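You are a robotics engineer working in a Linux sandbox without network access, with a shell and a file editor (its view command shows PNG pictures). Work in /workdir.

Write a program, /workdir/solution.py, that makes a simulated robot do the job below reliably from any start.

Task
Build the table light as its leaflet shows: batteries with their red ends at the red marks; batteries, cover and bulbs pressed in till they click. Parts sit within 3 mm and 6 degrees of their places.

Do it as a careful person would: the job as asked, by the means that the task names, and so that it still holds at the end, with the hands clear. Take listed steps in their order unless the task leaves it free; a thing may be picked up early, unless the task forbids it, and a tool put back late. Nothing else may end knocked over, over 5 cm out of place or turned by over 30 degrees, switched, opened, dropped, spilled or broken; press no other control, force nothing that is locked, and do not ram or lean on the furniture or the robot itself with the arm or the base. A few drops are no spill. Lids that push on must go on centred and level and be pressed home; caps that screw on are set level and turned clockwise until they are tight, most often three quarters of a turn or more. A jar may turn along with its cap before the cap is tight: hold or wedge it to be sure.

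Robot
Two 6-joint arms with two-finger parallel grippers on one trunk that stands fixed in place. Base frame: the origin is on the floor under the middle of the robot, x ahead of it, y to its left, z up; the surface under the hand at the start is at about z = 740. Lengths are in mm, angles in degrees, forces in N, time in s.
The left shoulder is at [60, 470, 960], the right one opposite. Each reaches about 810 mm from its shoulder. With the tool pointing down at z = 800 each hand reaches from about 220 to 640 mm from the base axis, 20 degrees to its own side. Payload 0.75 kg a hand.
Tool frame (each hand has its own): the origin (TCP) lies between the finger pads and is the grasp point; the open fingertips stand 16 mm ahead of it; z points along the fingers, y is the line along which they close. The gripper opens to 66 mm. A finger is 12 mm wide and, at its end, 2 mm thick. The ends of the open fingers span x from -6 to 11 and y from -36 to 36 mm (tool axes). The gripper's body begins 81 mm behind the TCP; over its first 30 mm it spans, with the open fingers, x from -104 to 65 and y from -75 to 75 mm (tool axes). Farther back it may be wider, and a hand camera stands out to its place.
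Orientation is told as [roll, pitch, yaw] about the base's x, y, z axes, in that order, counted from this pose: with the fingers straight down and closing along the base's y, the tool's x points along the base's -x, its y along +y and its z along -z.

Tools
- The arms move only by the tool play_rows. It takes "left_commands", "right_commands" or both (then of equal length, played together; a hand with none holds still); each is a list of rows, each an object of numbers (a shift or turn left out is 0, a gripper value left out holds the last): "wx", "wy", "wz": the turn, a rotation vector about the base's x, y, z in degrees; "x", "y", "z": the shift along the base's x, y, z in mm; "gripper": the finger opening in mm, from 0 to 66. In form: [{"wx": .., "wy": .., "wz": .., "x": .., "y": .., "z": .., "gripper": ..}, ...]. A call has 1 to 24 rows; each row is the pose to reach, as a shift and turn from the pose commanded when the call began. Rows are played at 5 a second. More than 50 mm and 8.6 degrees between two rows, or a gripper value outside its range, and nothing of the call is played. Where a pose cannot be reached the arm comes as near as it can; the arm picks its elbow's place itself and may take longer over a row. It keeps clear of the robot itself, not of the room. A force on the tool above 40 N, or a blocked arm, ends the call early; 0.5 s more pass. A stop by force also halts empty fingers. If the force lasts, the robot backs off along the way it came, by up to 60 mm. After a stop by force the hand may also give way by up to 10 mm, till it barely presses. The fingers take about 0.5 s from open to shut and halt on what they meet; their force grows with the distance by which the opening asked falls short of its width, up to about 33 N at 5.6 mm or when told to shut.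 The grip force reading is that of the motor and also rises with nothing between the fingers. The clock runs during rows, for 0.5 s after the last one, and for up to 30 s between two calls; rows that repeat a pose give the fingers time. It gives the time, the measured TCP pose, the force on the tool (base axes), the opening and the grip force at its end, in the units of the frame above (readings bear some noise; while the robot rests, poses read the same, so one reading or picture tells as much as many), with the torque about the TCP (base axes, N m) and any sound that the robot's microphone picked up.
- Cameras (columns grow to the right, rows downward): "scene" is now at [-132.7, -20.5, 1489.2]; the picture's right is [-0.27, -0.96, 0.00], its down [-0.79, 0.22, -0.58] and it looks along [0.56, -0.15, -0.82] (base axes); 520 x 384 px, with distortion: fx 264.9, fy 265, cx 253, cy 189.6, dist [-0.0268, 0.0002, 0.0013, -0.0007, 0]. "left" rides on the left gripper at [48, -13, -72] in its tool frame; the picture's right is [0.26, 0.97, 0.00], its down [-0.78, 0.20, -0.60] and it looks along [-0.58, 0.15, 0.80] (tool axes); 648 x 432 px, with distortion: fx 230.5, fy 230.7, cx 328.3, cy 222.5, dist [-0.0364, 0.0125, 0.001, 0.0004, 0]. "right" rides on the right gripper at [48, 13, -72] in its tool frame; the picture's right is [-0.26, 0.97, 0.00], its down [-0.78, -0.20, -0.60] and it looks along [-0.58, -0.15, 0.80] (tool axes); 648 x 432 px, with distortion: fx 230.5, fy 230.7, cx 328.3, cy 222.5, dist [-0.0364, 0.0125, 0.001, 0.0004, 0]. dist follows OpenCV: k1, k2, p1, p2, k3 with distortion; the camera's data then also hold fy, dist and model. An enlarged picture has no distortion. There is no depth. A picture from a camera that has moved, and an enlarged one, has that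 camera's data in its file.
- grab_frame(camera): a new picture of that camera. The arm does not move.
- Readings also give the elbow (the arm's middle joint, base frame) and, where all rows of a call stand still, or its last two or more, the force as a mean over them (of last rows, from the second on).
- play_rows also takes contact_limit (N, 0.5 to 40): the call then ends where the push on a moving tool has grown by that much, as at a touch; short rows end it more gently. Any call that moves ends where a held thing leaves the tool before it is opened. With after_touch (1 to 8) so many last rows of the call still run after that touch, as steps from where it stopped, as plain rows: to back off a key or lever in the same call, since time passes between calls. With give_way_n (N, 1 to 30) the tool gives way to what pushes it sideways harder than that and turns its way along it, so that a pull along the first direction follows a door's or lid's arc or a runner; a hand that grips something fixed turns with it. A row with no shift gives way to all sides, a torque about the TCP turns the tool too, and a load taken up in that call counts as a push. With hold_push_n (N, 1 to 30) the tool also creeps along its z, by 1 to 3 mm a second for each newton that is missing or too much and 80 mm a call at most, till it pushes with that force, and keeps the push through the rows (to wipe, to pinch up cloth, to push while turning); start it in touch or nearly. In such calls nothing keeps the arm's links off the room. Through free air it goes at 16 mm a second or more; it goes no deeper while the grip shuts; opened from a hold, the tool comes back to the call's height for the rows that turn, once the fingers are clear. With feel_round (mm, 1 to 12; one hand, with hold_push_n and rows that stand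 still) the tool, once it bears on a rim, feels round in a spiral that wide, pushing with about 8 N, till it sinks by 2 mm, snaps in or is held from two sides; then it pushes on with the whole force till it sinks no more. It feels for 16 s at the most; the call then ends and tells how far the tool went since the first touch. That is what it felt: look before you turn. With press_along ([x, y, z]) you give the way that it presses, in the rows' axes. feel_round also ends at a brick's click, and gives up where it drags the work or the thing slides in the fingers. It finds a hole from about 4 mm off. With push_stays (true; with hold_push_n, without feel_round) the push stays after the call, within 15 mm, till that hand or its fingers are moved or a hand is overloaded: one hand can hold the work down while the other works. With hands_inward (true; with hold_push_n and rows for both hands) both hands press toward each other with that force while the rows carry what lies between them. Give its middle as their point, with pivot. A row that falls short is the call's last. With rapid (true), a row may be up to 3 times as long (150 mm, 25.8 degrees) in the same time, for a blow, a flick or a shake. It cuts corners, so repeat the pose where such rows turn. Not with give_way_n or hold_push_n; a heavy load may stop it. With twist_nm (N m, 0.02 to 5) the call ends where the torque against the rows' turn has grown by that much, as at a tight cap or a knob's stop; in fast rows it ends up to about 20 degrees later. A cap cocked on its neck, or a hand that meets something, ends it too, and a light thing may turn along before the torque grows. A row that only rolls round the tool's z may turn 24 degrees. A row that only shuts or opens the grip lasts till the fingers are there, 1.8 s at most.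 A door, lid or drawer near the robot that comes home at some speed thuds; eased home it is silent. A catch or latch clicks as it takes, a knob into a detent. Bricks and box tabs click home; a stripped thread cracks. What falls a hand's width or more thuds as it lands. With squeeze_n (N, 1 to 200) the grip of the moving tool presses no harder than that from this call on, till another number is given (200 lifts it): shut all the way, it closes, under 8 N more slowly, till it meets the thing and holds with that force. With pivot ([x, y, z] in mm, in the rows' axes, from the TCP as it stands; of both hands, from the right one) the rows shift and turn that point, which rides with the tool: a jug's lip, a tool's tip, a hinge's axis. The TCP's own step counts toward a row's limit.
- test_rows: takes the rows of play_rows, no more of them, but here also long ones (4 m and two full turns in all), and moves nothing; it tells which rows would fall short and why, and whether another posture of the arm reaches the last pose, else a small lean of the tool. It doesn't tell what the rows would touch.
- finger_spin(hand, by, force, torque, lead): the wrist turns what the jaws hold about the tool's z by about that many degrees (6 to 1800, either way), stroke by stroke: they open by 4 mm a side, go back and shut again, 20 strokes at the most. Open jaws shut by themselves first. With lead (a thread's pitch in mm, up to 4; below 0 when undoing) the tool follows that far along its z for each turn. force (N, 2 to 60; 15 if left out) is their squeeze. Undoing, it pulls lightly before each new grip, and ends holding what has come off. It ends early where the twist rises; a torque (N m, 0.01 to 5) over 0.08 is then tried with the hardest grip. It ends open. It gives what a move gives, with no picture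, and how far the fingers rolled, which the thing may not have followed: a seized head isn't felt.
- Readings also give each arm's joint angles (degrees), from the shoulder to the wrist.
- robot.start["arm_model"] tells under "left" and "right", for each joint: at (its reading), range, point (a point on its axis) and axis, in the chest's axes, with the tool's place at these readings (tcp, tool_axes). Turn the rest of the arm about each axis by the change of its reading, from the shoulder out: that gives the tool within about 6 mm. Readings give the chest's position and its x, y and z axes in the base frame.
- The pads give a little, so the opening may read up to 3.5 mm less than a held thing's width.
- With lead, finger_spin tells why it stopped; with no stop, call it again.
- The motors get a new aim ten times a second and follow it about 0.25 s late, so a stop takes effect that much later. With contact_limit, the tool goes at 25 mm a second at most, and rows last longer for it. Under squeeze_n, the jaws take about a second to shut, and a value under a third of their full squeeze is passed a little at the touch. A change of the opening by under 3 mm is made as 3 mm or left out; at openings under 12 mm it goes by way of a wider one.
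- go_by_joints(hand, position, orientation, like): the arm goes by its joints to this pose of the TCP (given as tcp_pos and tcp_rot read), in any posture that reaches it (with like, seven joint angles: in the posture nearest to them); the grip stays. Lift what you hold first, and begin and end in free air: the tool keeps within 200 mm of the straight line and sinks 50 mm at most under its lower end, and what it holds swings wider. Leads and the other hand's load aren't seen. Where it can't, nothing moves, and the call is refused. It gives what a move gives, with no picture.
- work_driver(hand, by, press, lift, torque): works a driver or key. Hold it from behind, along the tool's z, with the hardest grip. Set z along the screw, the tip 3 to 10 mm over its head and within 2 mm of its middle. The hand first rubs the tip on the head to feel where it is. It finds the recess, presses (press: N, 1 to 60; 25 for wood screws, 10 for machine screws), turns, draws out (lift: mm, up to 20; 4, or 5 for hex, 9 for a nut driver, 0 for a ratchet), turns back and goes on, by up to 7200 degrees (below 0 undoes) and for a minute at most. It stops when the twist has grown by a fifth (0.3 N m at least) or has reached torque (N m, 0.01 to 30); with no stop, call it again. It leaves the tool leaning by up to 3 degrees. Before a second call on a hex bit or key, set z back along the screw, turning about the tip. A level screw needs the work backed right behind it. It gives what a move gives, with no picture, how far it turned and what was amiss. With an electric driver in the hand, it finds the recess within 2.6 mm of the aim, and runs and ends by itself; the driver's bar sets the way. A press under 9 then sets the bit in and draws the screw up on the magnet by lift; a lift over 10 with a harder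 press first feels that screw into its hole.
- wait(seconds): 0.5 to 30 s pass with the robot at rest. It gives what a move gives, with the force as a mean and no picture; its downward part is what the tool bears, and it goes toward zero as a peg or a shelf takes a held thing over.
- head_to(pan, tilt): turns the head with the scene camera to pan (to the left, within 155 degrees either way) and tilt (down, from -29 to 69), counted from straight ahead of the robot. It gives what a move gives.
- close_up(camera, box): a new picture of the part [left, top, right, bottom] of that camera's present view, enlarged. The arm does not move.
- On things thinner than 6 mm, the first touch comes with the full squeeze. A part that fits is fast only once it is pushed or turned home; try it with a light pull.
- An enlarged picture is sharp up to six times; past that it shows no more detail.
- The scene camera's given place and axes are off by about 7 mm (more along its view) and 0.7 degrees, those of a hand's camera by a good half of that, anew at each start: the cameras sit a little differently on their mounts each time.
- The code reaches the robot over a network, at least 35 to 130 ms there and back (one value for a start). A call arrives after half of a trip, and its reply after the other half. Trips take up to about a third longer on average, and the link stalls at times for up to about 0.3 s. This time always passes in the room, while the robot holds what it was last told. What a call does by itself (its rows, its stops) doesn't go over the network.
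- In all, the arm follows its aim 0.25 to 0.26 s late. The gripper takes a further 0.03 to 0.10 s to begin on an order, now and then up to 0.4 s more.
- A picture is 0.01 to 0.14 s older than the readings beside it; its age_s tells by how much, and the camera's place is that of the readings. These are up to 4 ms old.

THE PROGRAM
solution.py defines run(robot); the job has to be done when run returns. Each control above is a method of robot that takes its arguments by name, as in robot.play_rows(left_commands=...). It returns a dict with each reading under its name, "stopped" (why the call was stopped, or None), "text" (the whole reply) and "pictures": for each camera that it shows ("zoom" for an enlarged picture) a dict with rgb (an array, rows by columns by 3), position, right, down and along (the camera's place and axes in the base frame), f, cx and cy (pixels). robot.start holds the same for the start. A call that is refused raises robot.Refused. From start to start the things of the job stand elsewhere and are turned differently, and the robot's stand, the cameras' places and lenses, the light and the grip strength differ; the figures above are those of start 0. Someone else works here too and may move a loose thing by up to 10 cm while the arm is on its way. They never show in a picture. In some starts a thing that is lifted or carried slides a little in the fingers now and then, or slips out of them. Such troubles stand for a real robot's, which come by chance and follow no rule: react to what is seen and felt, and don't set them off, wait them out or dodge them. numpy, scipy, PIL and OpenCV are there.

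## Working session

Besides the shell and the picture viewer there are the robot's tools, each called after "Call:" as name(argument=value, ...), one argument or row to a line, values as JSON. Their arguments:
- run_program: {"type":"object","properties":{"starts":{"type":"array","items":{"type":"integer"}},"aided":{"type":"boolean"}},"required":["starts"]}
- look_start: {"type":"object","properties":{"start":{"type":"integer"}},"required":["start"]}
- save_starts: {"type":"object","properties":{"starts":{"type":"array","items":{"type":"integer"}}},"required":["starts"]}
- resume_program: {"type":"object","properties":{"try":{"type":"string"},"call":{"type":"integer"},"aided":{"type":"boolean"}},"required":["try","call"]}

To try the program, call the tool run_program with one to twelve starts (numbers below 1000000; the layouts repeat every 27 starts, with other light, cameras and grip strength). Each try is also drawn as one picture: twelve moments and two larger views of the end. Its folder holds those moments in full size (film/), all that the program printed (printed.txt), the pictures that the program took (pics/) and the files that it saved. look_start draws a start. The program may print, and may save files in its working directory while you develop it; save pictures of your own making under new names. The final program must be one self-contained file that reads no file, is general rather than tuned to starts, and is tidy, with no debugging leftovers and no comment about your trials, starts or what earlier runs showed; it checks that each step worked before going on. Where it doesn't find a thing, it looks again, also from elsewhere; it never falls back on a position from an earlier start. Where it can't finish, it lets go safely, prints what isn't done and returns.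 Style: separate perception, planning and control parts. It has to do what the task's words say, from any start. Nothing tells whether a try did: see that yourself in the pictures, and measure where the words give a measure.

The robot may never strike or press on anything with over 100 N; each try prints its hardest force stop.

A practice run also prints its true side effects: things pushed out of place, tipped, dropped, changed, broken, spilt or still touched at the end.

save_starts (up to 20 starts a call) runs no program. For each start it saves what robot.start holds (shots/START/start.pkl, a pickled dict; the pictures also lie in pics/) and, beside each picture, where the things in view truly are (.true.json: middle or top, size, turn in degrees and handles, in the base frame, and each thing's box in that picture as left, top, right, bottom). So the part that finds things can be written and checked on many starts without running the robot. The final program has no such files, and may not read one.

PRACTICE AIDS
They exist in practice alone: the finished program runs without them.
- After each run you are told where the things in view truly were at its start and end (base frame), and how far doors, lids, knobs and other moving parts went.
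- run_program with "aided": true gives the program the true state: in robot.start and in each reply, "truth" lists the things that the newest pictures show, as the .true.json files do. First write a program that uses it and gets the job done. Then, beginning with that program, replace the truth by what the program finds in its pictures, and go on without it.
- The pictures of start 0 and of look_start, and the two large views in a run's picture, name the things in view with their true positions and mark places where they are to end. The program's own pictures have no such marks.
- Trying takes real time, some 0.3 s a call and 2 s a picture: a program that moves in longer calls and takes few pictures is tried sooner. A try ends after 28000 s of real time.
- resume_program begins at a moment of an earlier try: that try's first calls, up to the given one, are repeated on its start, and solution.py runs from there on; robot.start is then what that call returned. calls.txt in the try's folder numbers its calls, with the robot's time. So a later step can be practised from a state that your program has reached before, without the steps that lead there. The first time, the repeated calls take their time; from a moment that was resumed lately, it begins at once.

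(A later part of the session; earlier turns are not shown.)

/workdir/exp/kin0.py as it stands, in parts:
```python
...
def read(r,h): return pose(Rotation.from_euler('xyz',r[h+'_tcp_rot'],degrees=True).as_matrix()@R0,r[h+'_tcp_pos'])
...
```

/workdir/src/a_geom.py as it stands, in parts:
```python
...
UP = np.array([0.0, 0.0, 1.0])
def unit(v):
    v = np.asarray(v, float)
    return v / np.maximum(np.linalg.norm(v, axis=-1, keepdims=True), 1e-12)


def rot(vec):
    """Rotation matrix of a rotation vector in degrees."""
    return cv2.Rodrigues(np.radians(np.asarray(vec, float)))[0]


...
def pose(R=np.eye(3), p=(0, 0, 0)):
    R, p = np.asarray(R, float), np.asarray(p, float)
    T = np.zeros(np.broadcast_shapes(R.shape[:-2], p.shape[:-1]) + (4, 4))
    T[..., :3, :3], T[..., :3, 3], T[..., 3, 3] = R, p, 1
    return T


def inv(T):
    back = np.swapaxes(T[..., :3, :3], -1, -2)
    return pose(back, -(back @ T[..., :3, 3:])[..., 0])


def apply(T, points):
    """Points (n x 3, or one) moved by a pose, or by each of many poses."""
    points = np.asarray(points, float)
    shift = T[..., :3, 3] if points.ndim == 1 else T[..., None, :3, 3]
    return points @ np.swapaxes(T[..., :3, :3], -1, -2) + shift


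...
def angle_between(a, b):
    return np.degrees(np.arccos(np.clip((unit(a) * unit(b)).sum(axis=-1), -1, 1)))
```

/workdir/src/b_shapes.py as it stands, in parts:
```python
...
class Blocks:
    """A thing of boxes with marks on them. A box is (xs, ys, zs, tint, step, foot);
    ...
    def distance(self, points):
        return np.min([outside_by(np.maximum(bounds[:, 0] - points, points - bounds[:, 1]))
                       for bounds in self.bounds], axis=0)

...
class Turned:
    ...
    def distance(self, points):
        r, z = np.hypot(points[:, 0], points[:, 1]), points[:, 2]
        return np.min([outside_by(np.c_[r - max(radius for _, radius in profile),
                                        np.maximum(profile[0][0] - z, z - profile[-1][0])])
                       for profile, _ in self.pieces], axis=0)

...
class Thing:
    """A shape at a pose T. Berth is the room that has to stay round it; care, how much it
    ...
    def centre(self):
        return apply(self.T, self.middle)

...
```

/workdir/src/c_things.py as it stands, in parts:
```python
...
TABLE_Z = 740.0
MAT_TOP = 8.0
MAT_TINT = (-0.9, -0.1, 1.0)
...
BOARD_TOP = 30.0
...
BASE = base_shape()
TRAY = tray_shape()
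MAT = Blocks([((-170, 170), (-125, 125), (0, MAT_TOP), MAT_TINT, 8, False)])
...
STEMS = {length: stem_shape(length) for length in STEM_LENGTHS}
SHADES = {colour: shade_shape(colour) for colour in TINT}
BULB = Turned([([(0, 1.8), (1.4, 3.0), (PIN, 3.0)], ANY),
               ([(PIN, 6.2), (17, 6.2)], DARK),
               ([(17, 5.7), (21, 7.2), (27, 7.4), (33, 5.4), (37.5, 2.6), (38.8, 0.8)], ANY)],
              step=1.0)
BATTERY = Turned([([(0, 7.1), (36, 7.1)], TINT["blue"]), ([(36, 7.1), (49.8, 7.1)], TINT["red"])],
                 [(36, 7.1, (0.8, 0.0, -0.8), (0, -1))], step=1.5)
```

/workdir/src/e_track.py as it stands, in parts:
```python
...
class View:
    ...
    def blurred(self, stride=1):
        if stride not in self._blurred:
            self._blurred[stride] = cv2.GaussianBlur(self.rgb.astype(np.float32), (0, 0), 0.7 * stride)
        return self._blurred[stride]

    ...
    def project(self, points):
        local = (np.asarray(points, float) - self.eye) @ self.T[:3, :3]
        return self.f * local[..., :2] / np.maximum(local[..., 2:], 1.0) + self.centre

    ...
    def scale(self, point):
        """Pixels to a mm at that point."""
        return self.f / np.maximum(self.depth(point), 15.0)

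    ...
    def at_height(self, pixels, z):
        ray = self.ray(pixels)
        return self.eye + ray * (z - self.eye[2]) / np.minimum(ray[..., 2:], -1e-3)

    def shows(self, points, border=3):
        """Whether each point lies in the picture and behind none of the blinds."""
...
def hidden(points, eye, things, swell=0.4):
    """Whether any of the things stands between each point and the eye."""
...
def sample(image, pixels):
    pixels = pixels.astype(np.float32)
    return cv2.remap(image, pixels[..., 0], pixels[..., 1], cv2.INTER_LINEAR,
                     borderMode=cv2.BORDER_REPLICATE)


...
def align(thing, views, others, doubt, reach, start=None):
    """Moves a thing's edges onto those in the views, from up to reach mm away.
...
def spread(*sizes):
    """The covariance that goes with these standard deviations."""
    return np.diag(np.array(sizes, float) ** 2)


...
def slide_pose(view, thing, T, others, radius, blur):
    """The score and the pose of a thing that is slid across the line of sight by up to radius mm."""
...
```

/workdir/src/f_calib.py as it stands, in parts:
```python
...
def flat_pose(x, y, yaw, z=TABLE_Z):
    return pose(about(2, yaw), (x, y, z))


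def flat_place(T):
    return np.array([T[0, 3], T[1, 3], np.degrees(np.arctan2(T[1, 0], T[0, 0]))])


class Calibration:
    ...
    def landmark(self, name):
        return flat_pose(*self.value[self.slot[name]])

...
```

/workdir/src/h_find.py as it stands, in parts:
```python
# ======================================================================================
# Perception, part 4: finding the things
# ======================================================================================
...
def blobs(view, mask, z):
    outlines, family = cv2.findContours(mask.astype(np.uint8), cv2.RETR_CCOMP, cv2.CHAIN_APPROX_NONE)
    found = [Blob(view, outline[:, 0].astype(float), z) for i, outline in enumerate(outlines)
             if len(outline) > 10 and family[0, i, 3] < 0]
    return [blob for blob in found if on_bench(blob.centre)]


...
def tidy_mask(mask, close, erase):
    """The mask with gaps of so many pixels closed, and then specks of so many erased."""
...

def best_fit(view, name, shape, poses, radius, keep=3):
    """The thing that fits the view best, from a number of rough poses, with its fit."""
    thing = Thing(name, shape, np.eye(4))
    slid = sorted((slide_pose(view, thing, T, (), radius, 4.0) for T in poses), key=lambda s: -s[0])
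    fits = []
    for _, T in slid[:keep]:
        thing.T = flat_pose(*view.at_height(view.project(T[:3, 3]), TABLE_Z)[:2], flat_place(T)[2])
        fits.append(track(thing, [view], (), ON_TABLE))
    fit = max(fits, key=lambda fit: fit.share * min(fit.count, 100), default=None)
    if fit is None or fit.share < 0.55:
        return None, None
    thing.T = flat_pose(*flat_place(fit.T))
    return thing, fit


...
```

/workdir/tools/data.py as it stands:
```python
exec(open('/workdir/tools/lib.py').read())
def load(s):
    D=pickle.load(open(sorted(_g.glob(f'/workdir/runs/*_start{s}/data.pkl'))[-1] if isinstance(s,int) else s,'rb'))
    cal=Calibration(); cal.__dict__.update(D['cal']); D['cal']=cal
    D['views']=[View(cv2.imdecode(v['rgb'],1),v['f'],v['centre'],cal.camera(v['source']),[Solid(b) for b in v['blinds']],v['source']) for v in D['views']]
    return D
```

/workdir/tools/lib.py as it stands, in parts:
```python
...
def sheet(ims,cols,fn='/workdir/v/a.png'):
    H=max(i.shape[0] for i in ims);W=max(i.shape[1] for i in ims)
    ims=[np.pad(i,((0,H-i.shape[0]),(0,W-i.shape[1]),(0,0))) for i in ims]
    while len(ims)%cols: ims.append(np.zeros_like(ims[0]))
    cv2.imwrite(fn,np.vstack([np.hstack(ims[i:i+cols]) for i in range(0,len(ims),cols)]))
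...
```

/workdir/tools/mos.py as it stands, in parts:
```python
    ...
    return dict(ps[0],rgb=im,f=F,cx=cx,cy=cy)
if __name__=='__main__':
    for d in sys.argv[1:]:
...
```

```bash
cd /workdir
cat > /tmp/a.py <<'E'
exec(open('/workdir/tools/data.py').read())
ims=[]
for s in [0,3,7,9]:
    D=load(s); v=D['views'][1]; ims.append(v.rgb[...,::-1])
    c=v.blurred(); m=tidy_mask((c[...,2]/c[...,0]>.58)&(c.max(axis=2)>110),9,9)
    o=max(cv2.findContours(m,cv2.RETR_EXTERNAL,cv2.CHAIN_APPROX_NONE)[0],key=cv2.contourArea)
    q=cv2.approxPolyDP(cv2.convexHull(o),12,True)[:,0].astype(float); q=q[np.argsort(q[:,1])]; 
    if len(q)!=4: print(q); continue
    top=q[:2][np.argsort(q[:2,0])]; bot=q[2:][np.argsort(q[2:,0])]; B=v.at_height(bot,742); w=np.linalg.norm(B[0]-B[1])
    zs=np.arange(900,1150); ws=[np.linalg.norm(np.subtract(*v.at_height(top,z))) for z in zs]; z=zs[np.argmin(np.abs(np.array(ws)-w))]; Tp=v.at_height(top,z)
    print(s,B.ravel(),w,(Tp-B).mean(0),np.linalg.norm((Tp-B).mean(0)))
sheet(ims,4)
names={}
for s in range(27):
  for f in _g.glob(f'shots/{s}/pics/*.true.json'):
    d=json.load(open(f)); d=d if isinstance(d,list) else d.get('things',d)
    for t in d:
        if 'cover' in t['name'] or not any(k in t['name'] for k in('stem','bulb','shade','batter','base')): names.setdefault(t['name'],{})[s]=(t.get('size'),t.get('tilt'),t.get('foot_top_z'))
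print(names)
E
python3 /tmp/a.py
```

```text
0 [ 724.41   22.54  742.    724.05 -396.97  742.  ] 419.5098286661377 [149.48   0.46 260.  ] 299.90764934776996
[[486.  25.]
 [ 78.  26.]
 [  0.  67.]
 [467. 319.]
 [ 97. 325.]]
7 [ 609.23  283.    742.    655.57 -128.11  742.  ] 413.71011830433713 [265.91   2.19 199.  ] 332.13687607094613
9 [644.28 285.47 742.   603.11 -96.5  742.  ] 384.1831176344907 [182.71 -20.54 237.  ] 299.95831241896593
{}
```

View /workdir/v/a.png

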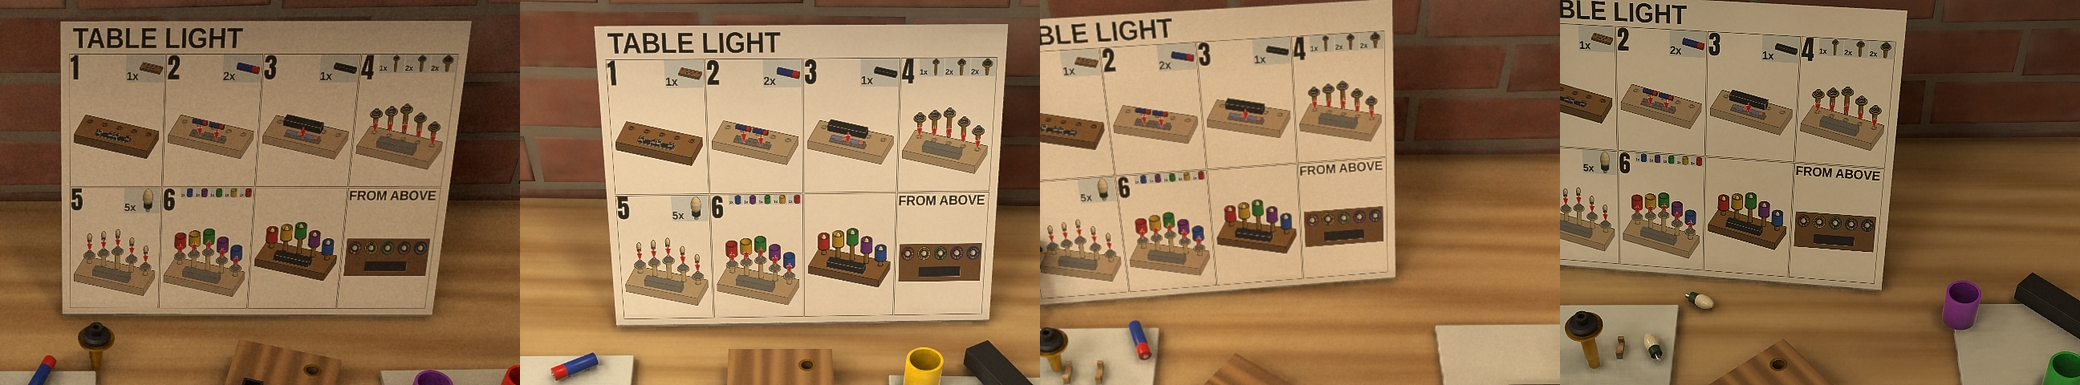

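```bash
cd /workdir && git --version >/dev/null 2>&1; mv src/h_find.py src/i_find.py && cat > src/h_paint.py <<'E'


# ======================================================================================
# Perception, part 4: telling things by their colours
# ======================================================================================

# Each paint's colour, in a light in which the mats read (1, 1, 1), and its range of brightness.
PAINTS = {"mat": ((1.0, 1.0, 1.0), 0.55, 1.5), "wood": ((0.88, 0.71, 0.51), 0.3, 1.4),
          "walnut": ((0.76, 0.56, 0.38), 0.1, 1.1), "black": ((1.0, 1.0, 1.0), 0.02, 0.42),
          "brass": ((0.64, 0.46, 0.13), 0.25, 1.6), "glass": ((1.0, 0.94, 0.8), 0.75, 1.6),
          "collar": ((0.26, 0.35, 0.27), 0.1, 0.5), "red": ((0.8, 0.19, 0.14), 0.25, 1.4),
          "yellow": ((0.96, 0.79, 0.08), 0.4, 1.5), "green": ((0.23, 0.58, 0.26), 0.25, 1.2),
          "purple": ((0.56, 0.26, 0.69), 0.25, 1.2), "blue": ((0.22, 0.36, 0.76), 0.2, 1.3)}
PAINT = {name: i for i, name in enumerate(PAINTS)}
LEVELS = 64
UNSEEN = LEVELS ** 3


def paint_table():
    """For each colour code, how likely it is each paint. The last code, UNSEEN, is none of them."""
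    level = 1.6 * ((np.arange(LEVELS, dtype=np.float32) + 0.5) / LEVELS) ** 2
    rgb = np.stack(np.meshgrid(level, level, level, indexing="ij"), axis=-1).reshape(-1, 3)
    hue, bright = rgb / rgb.sum(axis=1, keepdims=True), np.log(rgb.max(axis=1))
    likely = []
    for colour, dim, light in PAINTS.values():
        own = np.array(colour, np.float32) / sum(colour)
        width = 0.012 + 0.17 * np.linalg.norm(own - 1 / 3) + 0.005 / (rgb.max(axis=1) + 0.05)
        off = ((hue - own) ** 2).sum(axis=1) / width ** 2
        off += (np.maximum(np.maximum(np.log(dim) - bright, bright - np.log(light)), 0) / 0.1) ** 2
        likely.append((1 + off / 6) ** -4)
    likely = np.array(likely, np.float32).T
    return np.vstack([likely / (likely.sum(axis=1, keepdims=True) + 0.003), np.zeros(len(PAINTS), np.float32)])


PAINT_TABLE = paint_table()


class Painting:
    """A view as colour codes, white-balanced on points whose colours are known."""

    def __init__(self, view, points, colours):
        self.view, seen = view, view.shows(points)
        picture = view.blurred()
        if seen.sum() > 20:
            white = np.median(sample(picture, view.project(points[seen])[None])[0] / colours[seen], axis=0)
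        else:
            white = picture.mean(axis=(0, 1)) / PAINTS["wood"][0]
        level = np.minimum(np.sqrt(picture / (1.6 * np.maximum(white, 1))) * LEVELS, LEVELS - 1)
        self.codes = level.astype(np.int32) @ np.array([LEVELS ** 2, LEVELS, 1], np.int32)
        self.codes[view.rgb.max(axis=2) == 0] = UNSEEN
        self.codes[[0, -1]] = self.codes[:, [0, -1]] = UNSEEN
        for blind in view.blinds:
            self._blank(apply(view.T, blind.corners))

    def _blank(self, corners):
        outline = cv2.convexHull(np.clip(self.view.project(corners), -2e4, 2e4).astype(np.int32))
        cv2.fillConvexPoly(self.codes, outline, UNSEEN)

    def blank(self, thing, solids=None, swell=1.5):
        """Takes what a known thing covers out of the picture."""
        if self.view.depth(apply(thing.T, thing.corners)).min() > 10:
            for solid in solids or thing.shape.solids:
                outward = np.sign(solid.corners - solid.corners.mean(axis=0))
                self._blank(apply(thing.T, solid.corners + swell * outward))

    def share(self, *paints):
        return PAINT_TABLE[:, [PAINT[paint] for paint in paints]].sum(axis=1)[self.codes]

    def codes_at(self, points):
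        pixels = np.clip(self.view.project(points) + 0.5, 0, self.view.size - 1).astype(int)
        return self.codes[pixels[..., 1], pixels[..., 0]]


class Stencil:
    """The paints that a turned shape shows, for each ten degrees between its axis and the line of
    sight: spots (along the axis as seen, across it, toward the eye) on each piece and round it."""

    def __init__(self, shape, paints, hollow=0.0):
        self.shape = shape
        own = sorted({PAINT[paint] for paint in paints if paint})
        self.table = np.c_[PAINT_TABLE[:, own], 1 - PAINT_TABLE[:, own].sum(axis=1)]
        self.column = np.repeat(np.arange(len(own) + 1), 18)
        pieces = np.array([own.index(PAINT[paint]) if paint else len(own) + 1 for paint in paints] + [-1])
        sides = [self._side(angle, pieces, len(own), hollow) for angle in np.radians(np.arange(5, 180, 10))]
        self.spots, self.weights = (np.array(part, np.float32) for part in zip(*sides))

    def _side(self, angle, pieces, count, hollow):
        sin, cos, origin = np.sin(angle), np.cos(angle), np.array([30, 30])
        drawn = np.full((60, 140), -1, np.int32)
        for i, solid in list(enumerate(self.shape.solids))[::1 if cos > 0 else -1]:
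            flat = solid.corners @ np.array([[-cos, 0, sin], [0, 1, 0]]).T + origin
            cv2.fillConvexPoly(drawn, cv2.convexHull(np.round(flat).astype(np.int32)), i)
        away = cv2.distanceTransform((drawn < 0).astype(np.uint8), cv2.DIST_L2, 3)
        v, u = np.mgrid[:60, :140] - origin[:, None, None]
        through = np.all([np.hypot((u - z * sin) / cos, v) < hollow for z in (0, self.shape.length)], axis=0)
        masks = [cv2.erode(((pieces[drawn] == i) & ~through).astype(np.uint8), np.ones((3, 3))) > 0
                 for i in range(count)]
        spots, weights = [], []
        for mask in masks + [(away > 2.5) & (away < 4.5)]:
            every = np.c_[u[mask], v[mask]] if mask.any() else np.zeros((1, 2))
            chosen = every[(np.arange(18) * 0.618 % 1 * len(every)).astype(int)]
            depth = np.clip(chosen[:, 0] / sin, 0, self.shape.length) * cos if sin > 0.5 else \
                np.full(18, self.shape.length * max(cos, 0))
            spots.append(np.c_[chosen, depth])
            weights.append(np.full(18, min(np.sqrt(mask.sum()), 12.0)))
        return np.vstack(spots), np.concatenate(weights) / np.sum(weights)

    def likeness(self, paintings, origins, axes, blockers=()):
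        """How well the shape at each origin and axis agrees with the paintings, from 0 to 1."""
        hits = np.full((len(axes), self.column.max() + 1), 0.02, np.float32)
        seen = np.full_like(hits, 0.06)
        for painting in paintings:
            eye = painting.view.eye
            sight = unit(eye - origins - axes * self.shape.length / 2)
            cos = (sight * axes).sum(axis=1, keepdims=True)
            along = unit(axes - cos * sight)
            side = (np.degrees(np.arccos(np.clip(cos[:, 0], -0.999, 0.999))) / 10).astype(int)
            points = origins[:, None] + self.spots[side] @ np.stack([along, np.cross(sight, along), sight], axis=1)
            codes = painting.codes_at(points)
            weight = self.weights[side] * (codes != UNSEEN)
            if blockers:
                weight *= ~hidden(points.reshape(-1, 3), eye, blockers, -1.0).reshape(weight.shape)
            hits += (weight * self.table[codes, self.column]).reshape(len(axes), -1, 18).sum(axis=2)
            seen += weight.reshape(len(axes), -1, 18).sum(axis=2)
        return np.exp((seen * np.log(hits / seen + 0.03)).sum(axis=1) / seen.sum(axis=1))
E
cat > /tmp/a.py <<'E'
exec(open('/workdir/tools/data.py').read())
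def known(c):
    B,Tr,M=[c.landmark(n) for n in('base','tray','mat')]
    g=lambda xs,ys,z:np.array([(x,y,z) for x in xs for y in ys],float)
    mat=np.vstack([apply(M,g(range(-160,161,10),range(-115,116,10),8)),apply(Tr,g(range(55,161,10),range(-115,116,10),8))])
    tab=g(range(310,620,10),range(-400,400,10),740)
    for T,h in((B,(140,70)),(Tr,(185,140)),(M,(185,140))): tab=tab[np.any(np.abs(apply(inv(T),tab)[:,:2])>h,axis=1)]
    rack=apply(Tr,g(range(-135,-30,10),range(-100,101,10),27)); base=apply(B,g(range(-120,121,10),range(-10,16,5),30))
    return np.vstack([mat,tab,rack,base]),np.vstack([np.tile(c,(len(p),1)) for p,c in((mat,(1,1,1)),(tab,(.88,.71,.51)),(rack,(1.05,.87,.62)),(base,(.76,.56,.38)))])
pal=np.array([(160,160,160),(120,90,50),(80,50,30),(0,0,0),(255,140,0),(255,255,255),(0,255,200),(255,0,0),(255,255,0),(0,200,0),(200,0,255),(0,0,255)],np.float32)
ims=[]
for s,ks in((7,(0,2,4)),(5,(0,2,4)),(3,(0,3,8))):
    D=load(s); pts,cols=known(D['cal'])
    for k in ks:
        p=Painting(D['views'][k],pts,cols); im=(PAINT_TABLE@pal)[p.codes].astype(np.uint8)[...,::-1]
        ims.append(im if k else cv2.resize(im[40:620,100:960],(648,436),interpolation=cv2.INTER_AREA))
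sheet(ims,3)
E
python3 /tmp/a.py
```

```text
(no output)
```

View /workdir/v/a.png

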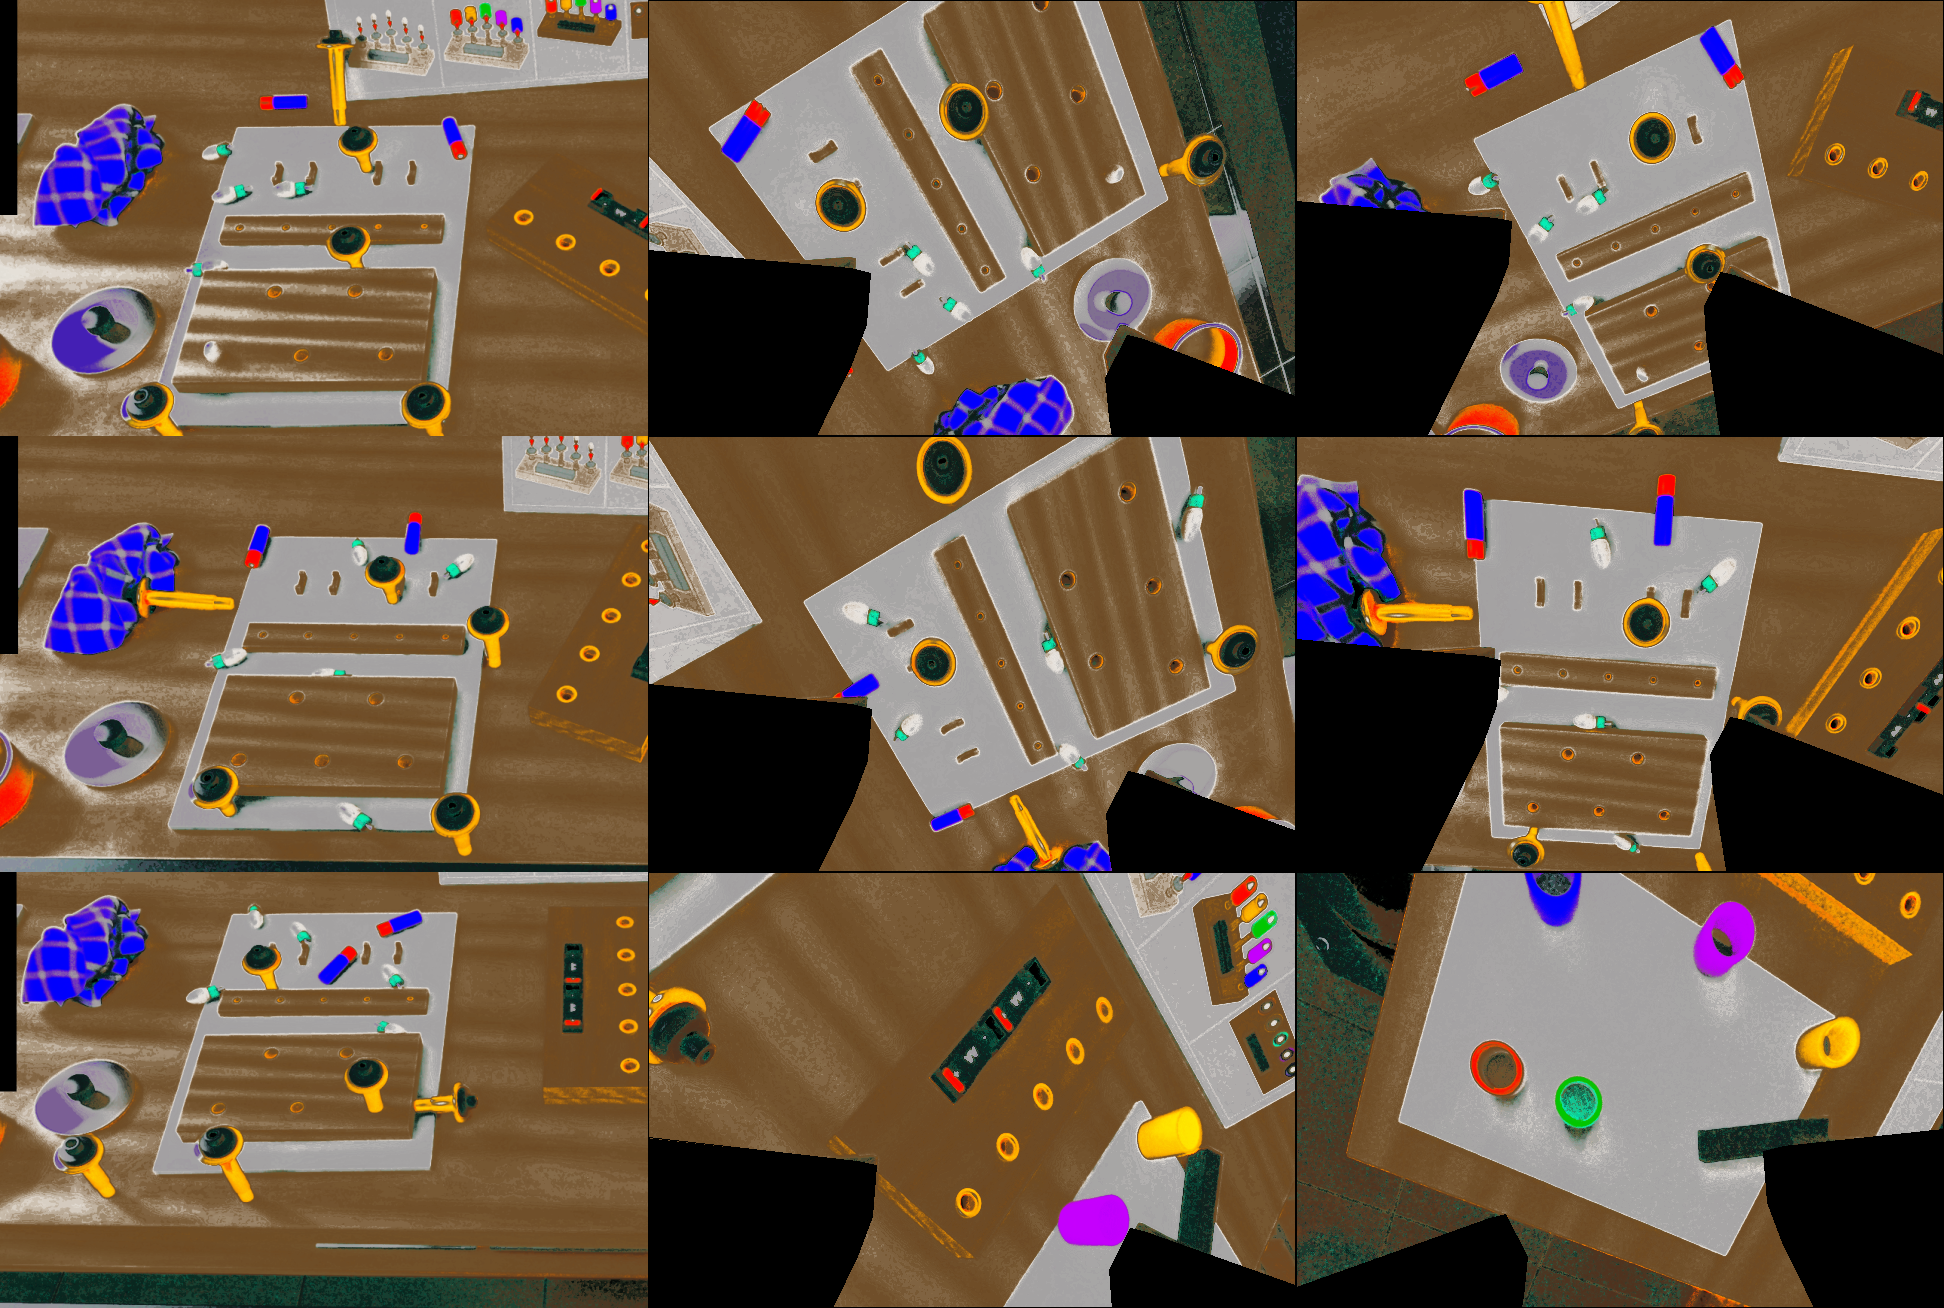

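```bash
cd /workdir && python3 - <<'E'
import re
p='src/h_paint.py'; s=open(p).read()
s=s.replace('''          "brass": ((0.64, 0.46, 0.13), 0.25, 1.6), "glass": ((1.0, 0.94, 0.8), 0.75, 1.6),
''','''          "yellow": ((0.68, 0.5, 0.12), 0.25, 1.6), "glass": ((1.0, 0.94, 0.8), 0.75, 1.6),
''').replace('''          "yellow": ((0.96, 0.79, 0.08), 0.4, 1.5), "green": ((0.23, 0.58, 0.26), 0.25, 1.2),
          "purple": ((0.56, 0.26, 0.69), 0.25, 1.2), "blue": ((0.22, 0.36, 0.76), 0.2, 1.3)}''','''          "green": ((0.23, 0.58, 0.26), 0.25, 1.2), "purple": ((0.56, 0.26, 0.69), 0.25, 1.2),
          "blue": ((0.22, 0.36, 0.76), 0.2, 1.3)}''').replace('(1.0, 1.0, 1.0), 0.02, 0.42)','(1.0, 1.0, 1.0), 0.02, 0.46)').replace('(1.0, 1.0, 1.0), 0.55, 1.5)','(1.0, 1.0, 1.0), 0.58, 1.5)')
open(p,'w').write(s)
p='src/i_find.py'; s=open(p).read()
s=s.replace("Perception, part 4: finding the things","Perception, part 5: finding the things")
s=s.replace('''def best_fit(view, name, shape, poses, radius, keep=3):
    """The thing that fits the view best, from a number of rough poses, with its fit."""
    thing = Thing(name, shape, np.eye(4))
    slid = sorted((slide_pose(view, thing, T, (), radius, 4.0) for T in poses), key=lambda s: -s[0])
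    fits = []
    for _, T in slid[:keep]:
        thing.T = flat_pose(*view.at_height(view.project(T[:3, 3]), TABLE_Z)[:2], flat_place(T)[2])
''','''def best_fit(view, name, shape, poses, radius, keep=3, lean=np.eye(4)):
    """The thing on the table that fits the view best, from a number of rough poses, with its fit."""
    thing = Thing(name, shape, np.eye(4))
    slid = sorted((slide_pose(view, thing, T @ lean, (), radius, 4.0) for T in poses), key=lambda s: -s[0])
    fits = []
    for _, T in slid[:keep]:
        thing.T = flat_pose(*view.at_height(view.project(T[:3, 3]), TABLE_Z)[:2], flat_place(T)[2]) @ lean
''').replace("    thing.T = flat_pose(*flat_place(fit.T))\n","    thing.T = flat_pose(*flat_place(fit.T)) @ lean\n")
s+='''

def find_leaflet(view):
    poses = [flat_pose(x, y, yaw) for x in range(600, 830, 70) for y in range(-300, 260, 60) for yaw in (-5, 5)]
    return best_fit(view, "leaflet", LEAFLET, poses, 50, keep=4, lean=LEAFLET_LEAN)[0]


def on_axis(origin, axis):
    """A pose at the origin whose z is the axis."""
    swing = np.cross(UP, axis) + 1e-9 * np.eye(3)[0]
    return pose(rot(unit(swing) * angle_between(UP, axis)), origin)


def directions(count):
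    """So many directions, spread evenly; the first is straight up."""
    z, turn = np.linspace(1, -1, count), 2.39996 * np.arange(count)
    return np.c_[np.sqrt(1 - z * z) * np.cos(turn), np.sqrt(1 - z * z) * np.sin(turn), z]


class Kind:
    """A kind of turned part: a stencil for each of its sizes, and the patches that give one away,
    as (paint, least and most area, distance from the part's top)."""

    def __init__(self, name, shapes, paints, clues, hollow=0.0):
        self.name, self.clues = name, clues
        self.stencils = [Stencil(shape, paints, hollow) for shape in shapes]


KINDS = {kind.name: kind for kind in [
    Kind("battery", [BATTERY], ["blue", "red"], [("red", 50, 330, 7), ("blue", 120, 800, 32)]),
    Kind("bulb", [BULB], [None, "collar", "glass"], [("collar", 25, 220, 26), ("glass", 90, 420, 12)]),
    Kind("stem", STEMS.values(), ["yellow"] * 3 + ["black"] * 2,
         [("black", 150, 1200, 9), ("yellow", 300, 2400, 35)]),
    *[Kind(colour + " shade", [shape], [colour], [(colour, 400, 3200, 20)], hollow=17.0)
      for colour, shape in SHADES.items()]]}


class Search:
    """Looks for loose parts in a set of views."""

    def __init__(self, bench, views):
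        self.bench, self.chance = bench, np.random.default_rng(0)
        self.paintings = [Painting(view, *bench.swatches()) for view in views]
        for painting in self.paintings:
            painting.blank(bench.base, BASE.solids[1:])
            for part in bench.parts:
                painting.blank(part)

    def find(self, kind, wanted):
        """Adds up to so many parts of the kind to the bench, and gives them."""
        found, doubtful = [], []
        for view, pixel, below_top in self._clues(kind):
            if len(found) < wanted:
                score, part = self._best_at(kind, view, pixel, below_top)
                if score > 0.74:
                    found.append(self._accept(part))
                elif score > 0.5:
                    doubtful.append(part)
        while doubtful and len(found) < wanted:
            scores = [self.likeness(part) for part in doubtful]
            if max(scores) < 0.55:
                break
            found.append(self._accept(doubtful.pop(int(np.argmax(scores)))))
        return found

    def likeness(self, part):
        stencil = next(s for s in KINDS[part.name].stencils if s.shape is part.shape)
        return self._score(stencil, self.paintings, part.T[None, :3, 3], part.T[None, :3, 2], True)[0]

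    def _clues(self, kind):
        for paint, least, most, below_top in kind.clues:
            for painting in self.paintings:
                view = painting.view
                for blob in blobs(view, tidy_mask(painting.share(paint) > 0.5, 5, 3), TABLE_Z + 20):
                    area = cv2.contourArea(blob.outline.astype(np.float32)) / view.scale(blob.centre) ** 2
                    u, v = blob.outline.astype(int).T
                    if least < area < most and np.mean(painting.codes[v, u] == UNSEEN) < 0.6:
                        yield view, blob.pixel, below_top

    def _score(self, stencil, paintings, origins, axes, carefully):
        """The likeness, lowered where the part would float or lie within the table."""
        z, r = np.array([spot for profile, _ in stencil.shape.pieces for spot in profile], float).T
        spots = origins[:, None] + z[:, None] * axes[:, None]
        lowest = spots[..., 2] - r * np.sqrt(np.maximum(1 - axes[:, 2:] ** 2, 0))
        floats = (lowest - self.bench.floor(spots)).min(axis=1) - 3
        sunk = TABLE_Z - lowest.min(axis=1) - 3
        amiss = np.maximum(floats, 0) / 40 + np.maximum(sunk, 0) / 15
        blockers = [self.bench.tray, self.bench.base] if carefully else ()
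        return stencil.likeness(paintings, origins, axes, blockers) / (1 + amiss)

    def _best_at(self, kind, view, pixel, below_top):
        """The part of that kind that best explains a patch at the pixel, and its score."""
        first = kind.stencils[len(kind.stencils) // 2]
        heights = np.arange(TABLE_Z + 5, TABLE_Z + 45 + kind.stencils[-1].shape.length - below_top, 7)
        anchors = np.array([view.at_height(pixel, z) for z in heights])
        paintings = [painting for painting in self.paintings if painting.view.shows(anchors).any()]
        axes = np.repeat(directions(110), len(anchors), axis=0)
        tops = np.tile(anchors, (110, 1)) + below_top * axes
        score = self._score(first, paintings, tops - first.shape.length * axes, axes, False)
        if score.max() < 0.33:
            return 0.0, None
        climbs = [self._climb(stencil, paintings, tops[score.argmax()], axes[score.argmax()])
                  for stencil in kind.stencils]
        score, shape, T = max(climbs, key=lambda climb: climb[0])
        return score, Thing(kind.name, shape, T)

    def _climb(self, stencil, paintings, top, axis):
        length = stencil.shape.length
        for size in (6.0, 4.0, 3.0, 2.0, 1.2):
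            steps = size * np.vstack([np.zeros(6), self.chance.normal(size=(70, 6)) * 0.7])
            tops = top + steps[:, :3]
            axes = unit(tops - (top - length * axis + 1.3 * steps[:, 3:]))
            score = self._score(stencil, paintings, tops - length * axes, axes, True)
            good = np.exp((score - score.max()) / 0.015)
            top, axis = good @ tops / good.sum(), unit(good @ axes)
        return score.max(), stencil.shape, on_axis(top - length * axis, axis)

    def _accept(self, part):
        part.score = self.likeness(part)
        views = [painting.view for painting in self.paintings if painting.view.shows(part.centre).any()]
        if views:
            part.T = align(part, views, self.bench.sight_blockers(), spread(3, 3, 3, 8, 8, 8), 3.0).T
        for painting in self.paintings:
            painting.blank(part)
        self.bench.parts.append(part)
        return part
'''
open(p,'w').write(s)
p='src/c_things.py'; s=open(p).read()
s=s.replace('''COVER = ''','''LEAFLET = Blocks([((0, 3), (-210, 210), (0, 297), MAT_TINT, 10, True)])
LEAFLET_LEAN = pose(rot((0, 30, 0)))
COVER = ''')
open(p,'w').write(s)
E
cat > src/i_bench.py <<'E'
E
rm src/i_bench.py; cat > src/i_world.py <<'E'


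class Bench:
    """What is known to be where."""

    def __init__(self, base, tray, mat):
        self.base, self.tray, self.mat = base, tray, mat
        self.parts, self.clutter = [], []

    def sight_blockers(self, but=None):
        return [thing for thing in (self.base, self.tray, *self.parts) if thing is not but]

    def floor(self, points):
        """The height of the table, or of the mat, rack or base on it, at each point."""
        height = np.zeros(points.shape[:-1])
        for thing in (self.mat, self.tray, self.base):
            local = apply(inv(thing.T), points)[..., :2]
            for xs, ys, zs in thing.shape.bounds:
                over = np.all((local > (xs[0] - 3, ys[0] - 3)) & (local < (xs[1] + 3, ys[1] + 3)), axis=-1)
                height = np.maximum(height, over * zs[1])
        return TABLE_Z + height

    def swatches(self):
        """Points all over the bench, and the colours that they have when they are bare."""
        lo, hi = self.mat.centre - 170, self.tray.centre + 170
        points = np.array([(x, y, 0.0) for x in np.arange(lo[0], hi[0], 12) for y in np.arange(lo[1], hi[1], 12)])
        points[:, 2] = self.floor(points)
        known = {0: PAINTS["wood"][0], MAT_TOP: PAINTS["mat"][0], BOARD_TOP: PAINTS["walnut"][0]}
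        colours = np.array([known.get(z - TABLE_Z, (1.05, 0.87, 0.62)) for z in points[:, 2]])
        return points, colours
E
cat > tools/det.py <<'E'
exec(open('/workdir/tools/data.py').read())
def mkbench(D):
    c=D['cal']; return Bench(*[Thing(n,sh,c.landmark(n)) for n,sh in(('base',BASE),('tray',TRAY),('mat',MAT))])
def truths(D):
    T={}
    for t in D['truth']:
        k=[k for k,u in T.items() if u['name']==t['name'] and np.linalg.norm(np.subtract(u['centre'],t['centre']))<8]
        if not k: T[len(T)]=t
    return list(T.values())
if __name__=='__main__':
  for s in map(int,sys.argv[1:]):
    D=load(s); b=mkbench(D); t0=time.time(); S=Search(b,[D['views'][0]]+D['views'][2:])
    for k in KINDS.values():
        if 'shade' in k.name: S.find(k,1)
    for k,n in(('battery',2),('stem',5),('bulb',5)): S.find(KINDS[k],n)
    TT=truths(D); out=[]; off=np.median([min((np.subtract(t['centre'],p.centre) for t in TT),key=np.linalg.norm) for p in b.parts],axis=0)
    for p in b.parts:
        t=min(TT,key=lambda t:np.linalg.norm(t['centre']-p.centre-off)); e=np.linalg.norm(t['centre']-p.centre-off); tl=angle_between(UP,p.T[:3,2])
        bad=e>5 or abs(tl-t['tilt'])>9 or abs(max(t['size'])-p.shape.length)>3 or p.score<.66
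        if 'batt' in p.name: bad=e>5 or p.score<.66
        if bad: out.append(f"{p.name}{p.shape.length:.0f} sc{p.score:.2f} e{e:.0f} tilt{tl:.0f}/{t['tilt']} {t['name']} {p.centre.round()}")
    print(s,len(b.parts),f'{time.time()-t0:.0f}s off',off.round(),'min',min(round(p.score,2) for p in b.parts),out)
    pickle.dump([(p.name,p.shape.length,p.T) for p in b.parts],open(f'/tmp/parts{s}.pkl','wb'))
E
python3 tools/det.py 0 5 7
```

```text
0 17 17s off [ 2. -1. -0.] min 0.7 ['red shade40 sc0.85 e206 tilt155/0 tall stem [292. 380. 767.]', 'green shade40 sc0.91 e4 tilt178/0 green shade [ 581. -512.  767.]', 'purple shade40 sc0.97 e2 tilt178/0 purple shade [ 564. -353.  769.]', 'blue shade40 sc0.98 e3 tilt180/0 blue shade [ 496. -558.  769.]', 'battery50 sc0.77 e217 tilt99/0 tall stem [323. 387. 751.]', 'battery50 sc0.90 e66 tilt91/0 short stem [608.  44. 755.]', 'stem60 sc0.76 e56 tilt139/0 table light base [ 459. -196.  767.]', 'stem60 sc0.70 e246 tilt118/0 tall stem [341. 415. 765.]']
5 17 17s off [-5.  3. -1.] min 0.73 ['red shade40 sc0.80 e198 tilt84/0 short stem [262. 522. 759.]', 'yellow shade40 sc0.77 e233 tilt106/85 push-in bulb [306. 566. 764.]', 'green shade40 sc0.95 e4 tilt178/0 green shade [ 279. -388.  769.]', 'purple shade40 sc0.96 e4 tilt179/0 purple shade [ 352. -416.  768.]', 'blue shade40 sc0.77 e83 tilt90/80 tall stem [449. 497. 761.]', 'battery50 sc0.88 e96 tilt87/80 tall stem [572. 370. 755.]', 'battery50 sc0.92 e62 tilt91/86 push-in bulb [592. 209. 756.]', 'stem80 sc0.73 e15 tilt141/0 yellow shade [ 531. -347.  781.]', 'stem60 sc0.85 e57 tilt168/0 table light base [515. -17. 768.]', 'bulb39 sc0.78 e8 tilt42/86 push-in bulb [538. 162. 754.]']
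7 17 20s off [ 3. -4.  1.] min 0.71 ['yellow shade40 sc0.90 e3 tilt177/0 yellow shade [ 529. -330.  768.]', 'purple shade40 sc0.90 e3 tilt164/16 purple shade [ 217. -326.  764.]', 'blue shade40 sc0.92 e3 tilt172/0 blue shade [ 355. -391.  769.]', 'battery50 sc0.83 e93 tilt89/0 short stem [541. 159. 755.]', 'battery50 sc0.92 e76 tilt91/39 tall stem [600. 348. 748.]', 'stem60 sc0.74 e6 tilt1/0 short stem [505. 245. 778.]', 'stem60 sc0.75 e226 tilt101/0 medium stem [284. 580. 765.]', 'stem100 sc0.74 e27 tilt86/39 tall stem [611. 289. 759.]', 'stem60 sc0.83 e6 tilt1/0 short stem [505. 245. 778.]', 'stem80 sc0.74 e7 tilt0/0 medium stem [216. 362. 779.]', 'bulb39 sc0.71 e7 tilt102/86 push-in bulb [469. 369. 752.]', 'bulb39 sc0.75 e7 tilt85/86 push-in bulb [474. 312. 756.]', 'bulb39 sc0.78 e8 tilt70/86 push-in bulb [474. 312. 750.]', 'bulb39 sc0.75 e8 tilt111/86 push-in bulb [474. 308. 751.]', 'bulb39 sc0.73 e10 tilt70/86 push-in bulb [377. 372. 750.]']
```

```bash
cd /workdir && python3 - <<'E'
p='src/h_paint.py'; s=open(p).read()
s=s.replace('''        return np.exp((seen * np.log(hits / seen + 0.03)).sum(axis=1) / seen.sum(axis=1))''','''        share, weight = hits / seen, np.sqrt(seen[:, :-1])
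        return share[:, -1] * np.exp((weight * np.log(share[:, :-1])).sum(axis=1) / weight.sum(axis=1))''')
s=s.replace("0.02, np.float32)\n        seen = np.full_like(hits, 0.06)","0.03, np.float32)\n        seen = np.full_like(hits, 0.07)")
s=s.replace("(away > 2.5) & (away < 4.5)","(away > 3) & (away < 6)")
open(p,'w').write(s)
p='src/i_find.py'; s=open(p).read()
s=s.replace("if score > 0.74:","if score > 0.82:").replace("elif score > 0.5:","elif score > 0.35:").replace("if max(scores) < 0.55:","if max(scores) < 0.4:").replace("score.max() < 0.33","score.max() < 0.22")
s=s.replace('''        return self._score(stencil, self.paintings, part.T[None, :3, 3], part.T[None, :3, 2], True)[0]
''','''        if any(other.distance(part.centre[None])[0] < 2 for other in self.bench.parts if other is not part):
            return 0.0
        return self._score(stencil, self.paintings, part.T[None, :3, 3], part.T[None, :3, 2], True)[0]
''')
open(p,'w').write(s)
p='tools/det.py'; s=open(p).read()
s=s.replace("        bad=e>5 or","        if 'shade' in p.name: tl=min(tl,180-tl)\n        bad=e>7 or").replace("bad=e>5 or p.score<.66","bad=p.score<.66").replace("p.score<.66","p.score<.6")
open(p,'w').write(s)
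E
(python3 tools/det.py 0 5 7 > /tmp/o1 &  python3 tools/det.py 1 3 13 >/tmp/o2; wait; cat /tmp/o1 /tmp/o2)
```

```text
0 17 34s off [ 1. -1.  0.] min 0.44 ['stem80 sc0.55 e5 tilt12/0 tall stem [299. 177. 793.]', 'stem80 sc0.44 e233 tilt126/0 tall stem [336. 404. 769.]', 'bulb39 sc0.59 e2 tilt85/86 push-in bulb [516. 189. 755.]', 'bulb39 sc0.56 e1 tilt84/86 push-in bulb [514.  28. 755.]', 'bulb39 sc0.55 e1 tilt83/86 push-in bulb [382. -26. 747.]', 'bulb39 sc0.54 e2 tilt84/86 push-in bulb [585. 191. 756.]']
5 17 40s off [-5.  5. -0.] min 0.52 ['stem100 sc0.60 e3 tilt81/80 tall stem [500. 432. 754.]', 'stem60 sc0.56 e1 tilt1/0 short stem [504. 220. 779.]', 'stem60 sc0.56 e1 tilt1/0 short stem [267. 325. 777.]', 'bulb39 sc0.58 e1 tilt82/86 push-in bulb [545. 158. 757.]', 'bulb39 sc0.58 e2 tilt85/85 push-in bulb [426. 366. 755.]', 'bulb39 sc0.57 e2 tilt81/86 push-in bulb [259. 215. 755.]', 'bulb39 sc0.54 e1 tilt90/86 push-in bulb [566. 263. 755.]', 'bulb39 sc0.52 e1 tilt86/86 push-in bulb [406. 261. 756.]']
7 16 29s off [ 3. -4.  0.] min 0.46 ['stem100 sc0.57 e15 tilt60/39 tall stem [612. 287. 773.]', 'stem60 sc0.57 e6 tilt1/0 short stem [381. 234. 778.]', 'stem80 sc0.56 e7 tilt0/0 medium stem [216. 362. 779.]', 'stem60 sc0.53 e231 tilt82/0 medium stem [290. 583. 760.]', 'bulb39 sc0.58 e8 tilt71/86 push-in bulb [473. 313. 754.]', 'bulb39 sc0.57 e7 tilt87/86 push-in bulb [469. 370. 755.]', 'bulb39 sc0.50 e8 tilt69/86 push-in bulb [378. 372. 754.]', 'bulb39 sc0.46 e8 tilt111/114 push-in bulb [527. 400. 752.]']
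1 17 43s off [ 4.  0. -1.] min 0.43 ['yellow shade40 sc0.72 e4 tilt10/0 yellow shade [ 396. -320.  772.]', 'stem80 sc0.61 e9 tilt1/0 tall stem [286. 281. 809.]', 'stem80 sc0.53 e1 tilt0/0 medium stem [219. 316. 780.]', 'stem80 sc0.51 e2 tilt0/0 medium stem [550. 123. 787.]', 'stem60 sc0.51 e1 tilt0/0 short stem [478. 192. 778.]', 'stem60 sc0.50 e1 tilt82/82 short stem [231. 139. 758.]', 'bulb39 sc0.60 e0 tilt82/86 push-in bulb [493. 355. 748.]', 'bulb39 sc0.57 e1 tilt87/90 push-in bulb [242.  64. 748.]', 'bulb39 sc0.54 e1 tilt82/86 push-in bulb [450.  64. 747.]', 'bulb39 sc0.45 e1 tilt85/86 push-in bulb [358.  93. 755.]', 'bulb39 sc0.43 e1 tilt82/86 push-in bulb [333. 327. 756.]']
3 17 26s off [ 1. -5.  0.] min 0.48 ['stem60 sc0.60 e11 tilt1/0 medium stem [407. 219. 799.]', 'stem80 sc0.54 e2 tilt0/0 medium stem [325. 449. 779.]', 'stem100 sc0.53 e1 tilt1/0 tall stem [324. 325. 789.]', 'stem60 sc0.53 e2 tilt2/0 short stem [569. 355. 778.]', 'stem100 sc0.50 e174 tilt105/0 medium stem [405. 605. 770.]', 'bulb39 sc0.54 e2 tilt83/86 push-in bulb [555. 419. 756.]', 'bulb39 sc0.51 e1 tilt68/86 push-in bulb [510. 222. 755.]', 'bulb39 sc0.50 e3 tilt84/86 push-in bulb [673. 397. 756.]', 'bulb39 sc0.49 e165 tilt46/0 medium stem [379. 603. 756.]', 'bulb39 sc0.48 e1 tilt85/86 push-in bulb [584. 232. 756.]']
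13 17 33s off [-3.  3. -0.] min 0.47 ['red shade40 sc0.87 e7 tilt15/15 red shade [ 264. -356.  766.]', 'battery50 sc0.59 e101 tilt136/86 push-in bulb [605. 511. 762.]', 'stem80 sc0.63 e10 tilt1/0 tall stem [346. 381. 809.]', 'stem60 sc0.60 e9 tilt3/0 medium stem [444. 373. 797.]', 'stem60 sc0.50 e206 tilt92/0 short stem [367. 621. 759.]', 'stem60 sc0.50 e2 tilt1/0 short stem [277. 343. 769.]', 'stem60 sc0.47 e2 tilt1/0 short stem [470. 440. 769.]', 'bulb39 sc0.65 e4 tilt72/86 push-in bulb [625. 409. 755.]', 'bulb39 sc0.55 e2 tilt85/86 push-in bulb [586. 248. 755.]', 'bulb39 sc0.54 e3 tilt84/86 push-in bulb [583. 403. 756.]', 'bulb39 sc0.52 e2 tilt76/77 push-in bulb [292. 405. 754.]', 'bulb39 sc0.51 e3 tilt79/86 push-in bulb [613. 198. 756.]']
```

```bash
cd /workdir && cat > /tmp/a.py <<'E'
__name__='x'; exec(open('/workdir/tools/det.py').read())
s=7
D=load(s); b=mkbench(D); V=[D['views'][0]]+D['views'][2:8]; S=Search(b,V)
parts=[(n,l,T) for n,l,T in pickle.load(open(f'/tmp/parts{s}.pkl','rb')) if n in('bulb','stem')]
pal=np.array([(160,160,160),(120,90,50),(80,50,30),(0,0,0),(255,170,0),(255,255,255),(0,255,200),(255,0,0),(0,200,0),(200,0,255),(0,0,255)],np.float32)
ims=[]
for n,l,T in parts[:1]+parts[2:4]+parts[5:8]:
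    st=[x for x in KINDS[n].stencils if abs(x.shape.length-l)<1][0]; th=Thing(n,st.shape,T); k=0
    for p in S.paintings:
        v=p.view
        if not v.shows(th.centre).any() or k>5: continue
        k+=1; sc=st.likeness([p],T[None,:3,3],T[None,:3,2],[b.tray,b.base])[0]
        z=(2.2 if n=='stem' else 4)/v.scale(th.centre); M=np.c_[z*np.eye(2),110-z*v.project(th.centre)]
        im=cv2.warpAffine((PAINT_TABLE@pal)[p.codes].astype(np.uint8)[...,::-1].copy(),M,(220,220))
        sight=unit(v.eye-th.centre); ax=T[:3,2]; c=sight@ax; al=unit(ax-c*sight); side=int(np.degrees(np.arccos(c))/10)
        pts=T[:3,3]+st.spots[side]@np.stack([al,np.cross(sight,al),sight])
        for q,col in zip(v.project(pts),st.column): cv2.circle(im,tuple((M@np.r_[q,1]).astype(int).tolist()),2,[(0,0,255),(255,0,0),(255,0,255)][col],-1)
        cv2.putText(im,f'{sc:.2f}',(2,20),0,.7,(0,255,0),2); ims.append(im)
    ims+=[np.zeros((220,220,3),np.uint8)]*(6-k)
sheet(ims,6)
E
python3 /tmp/a.py
```

```text
(no output)
```

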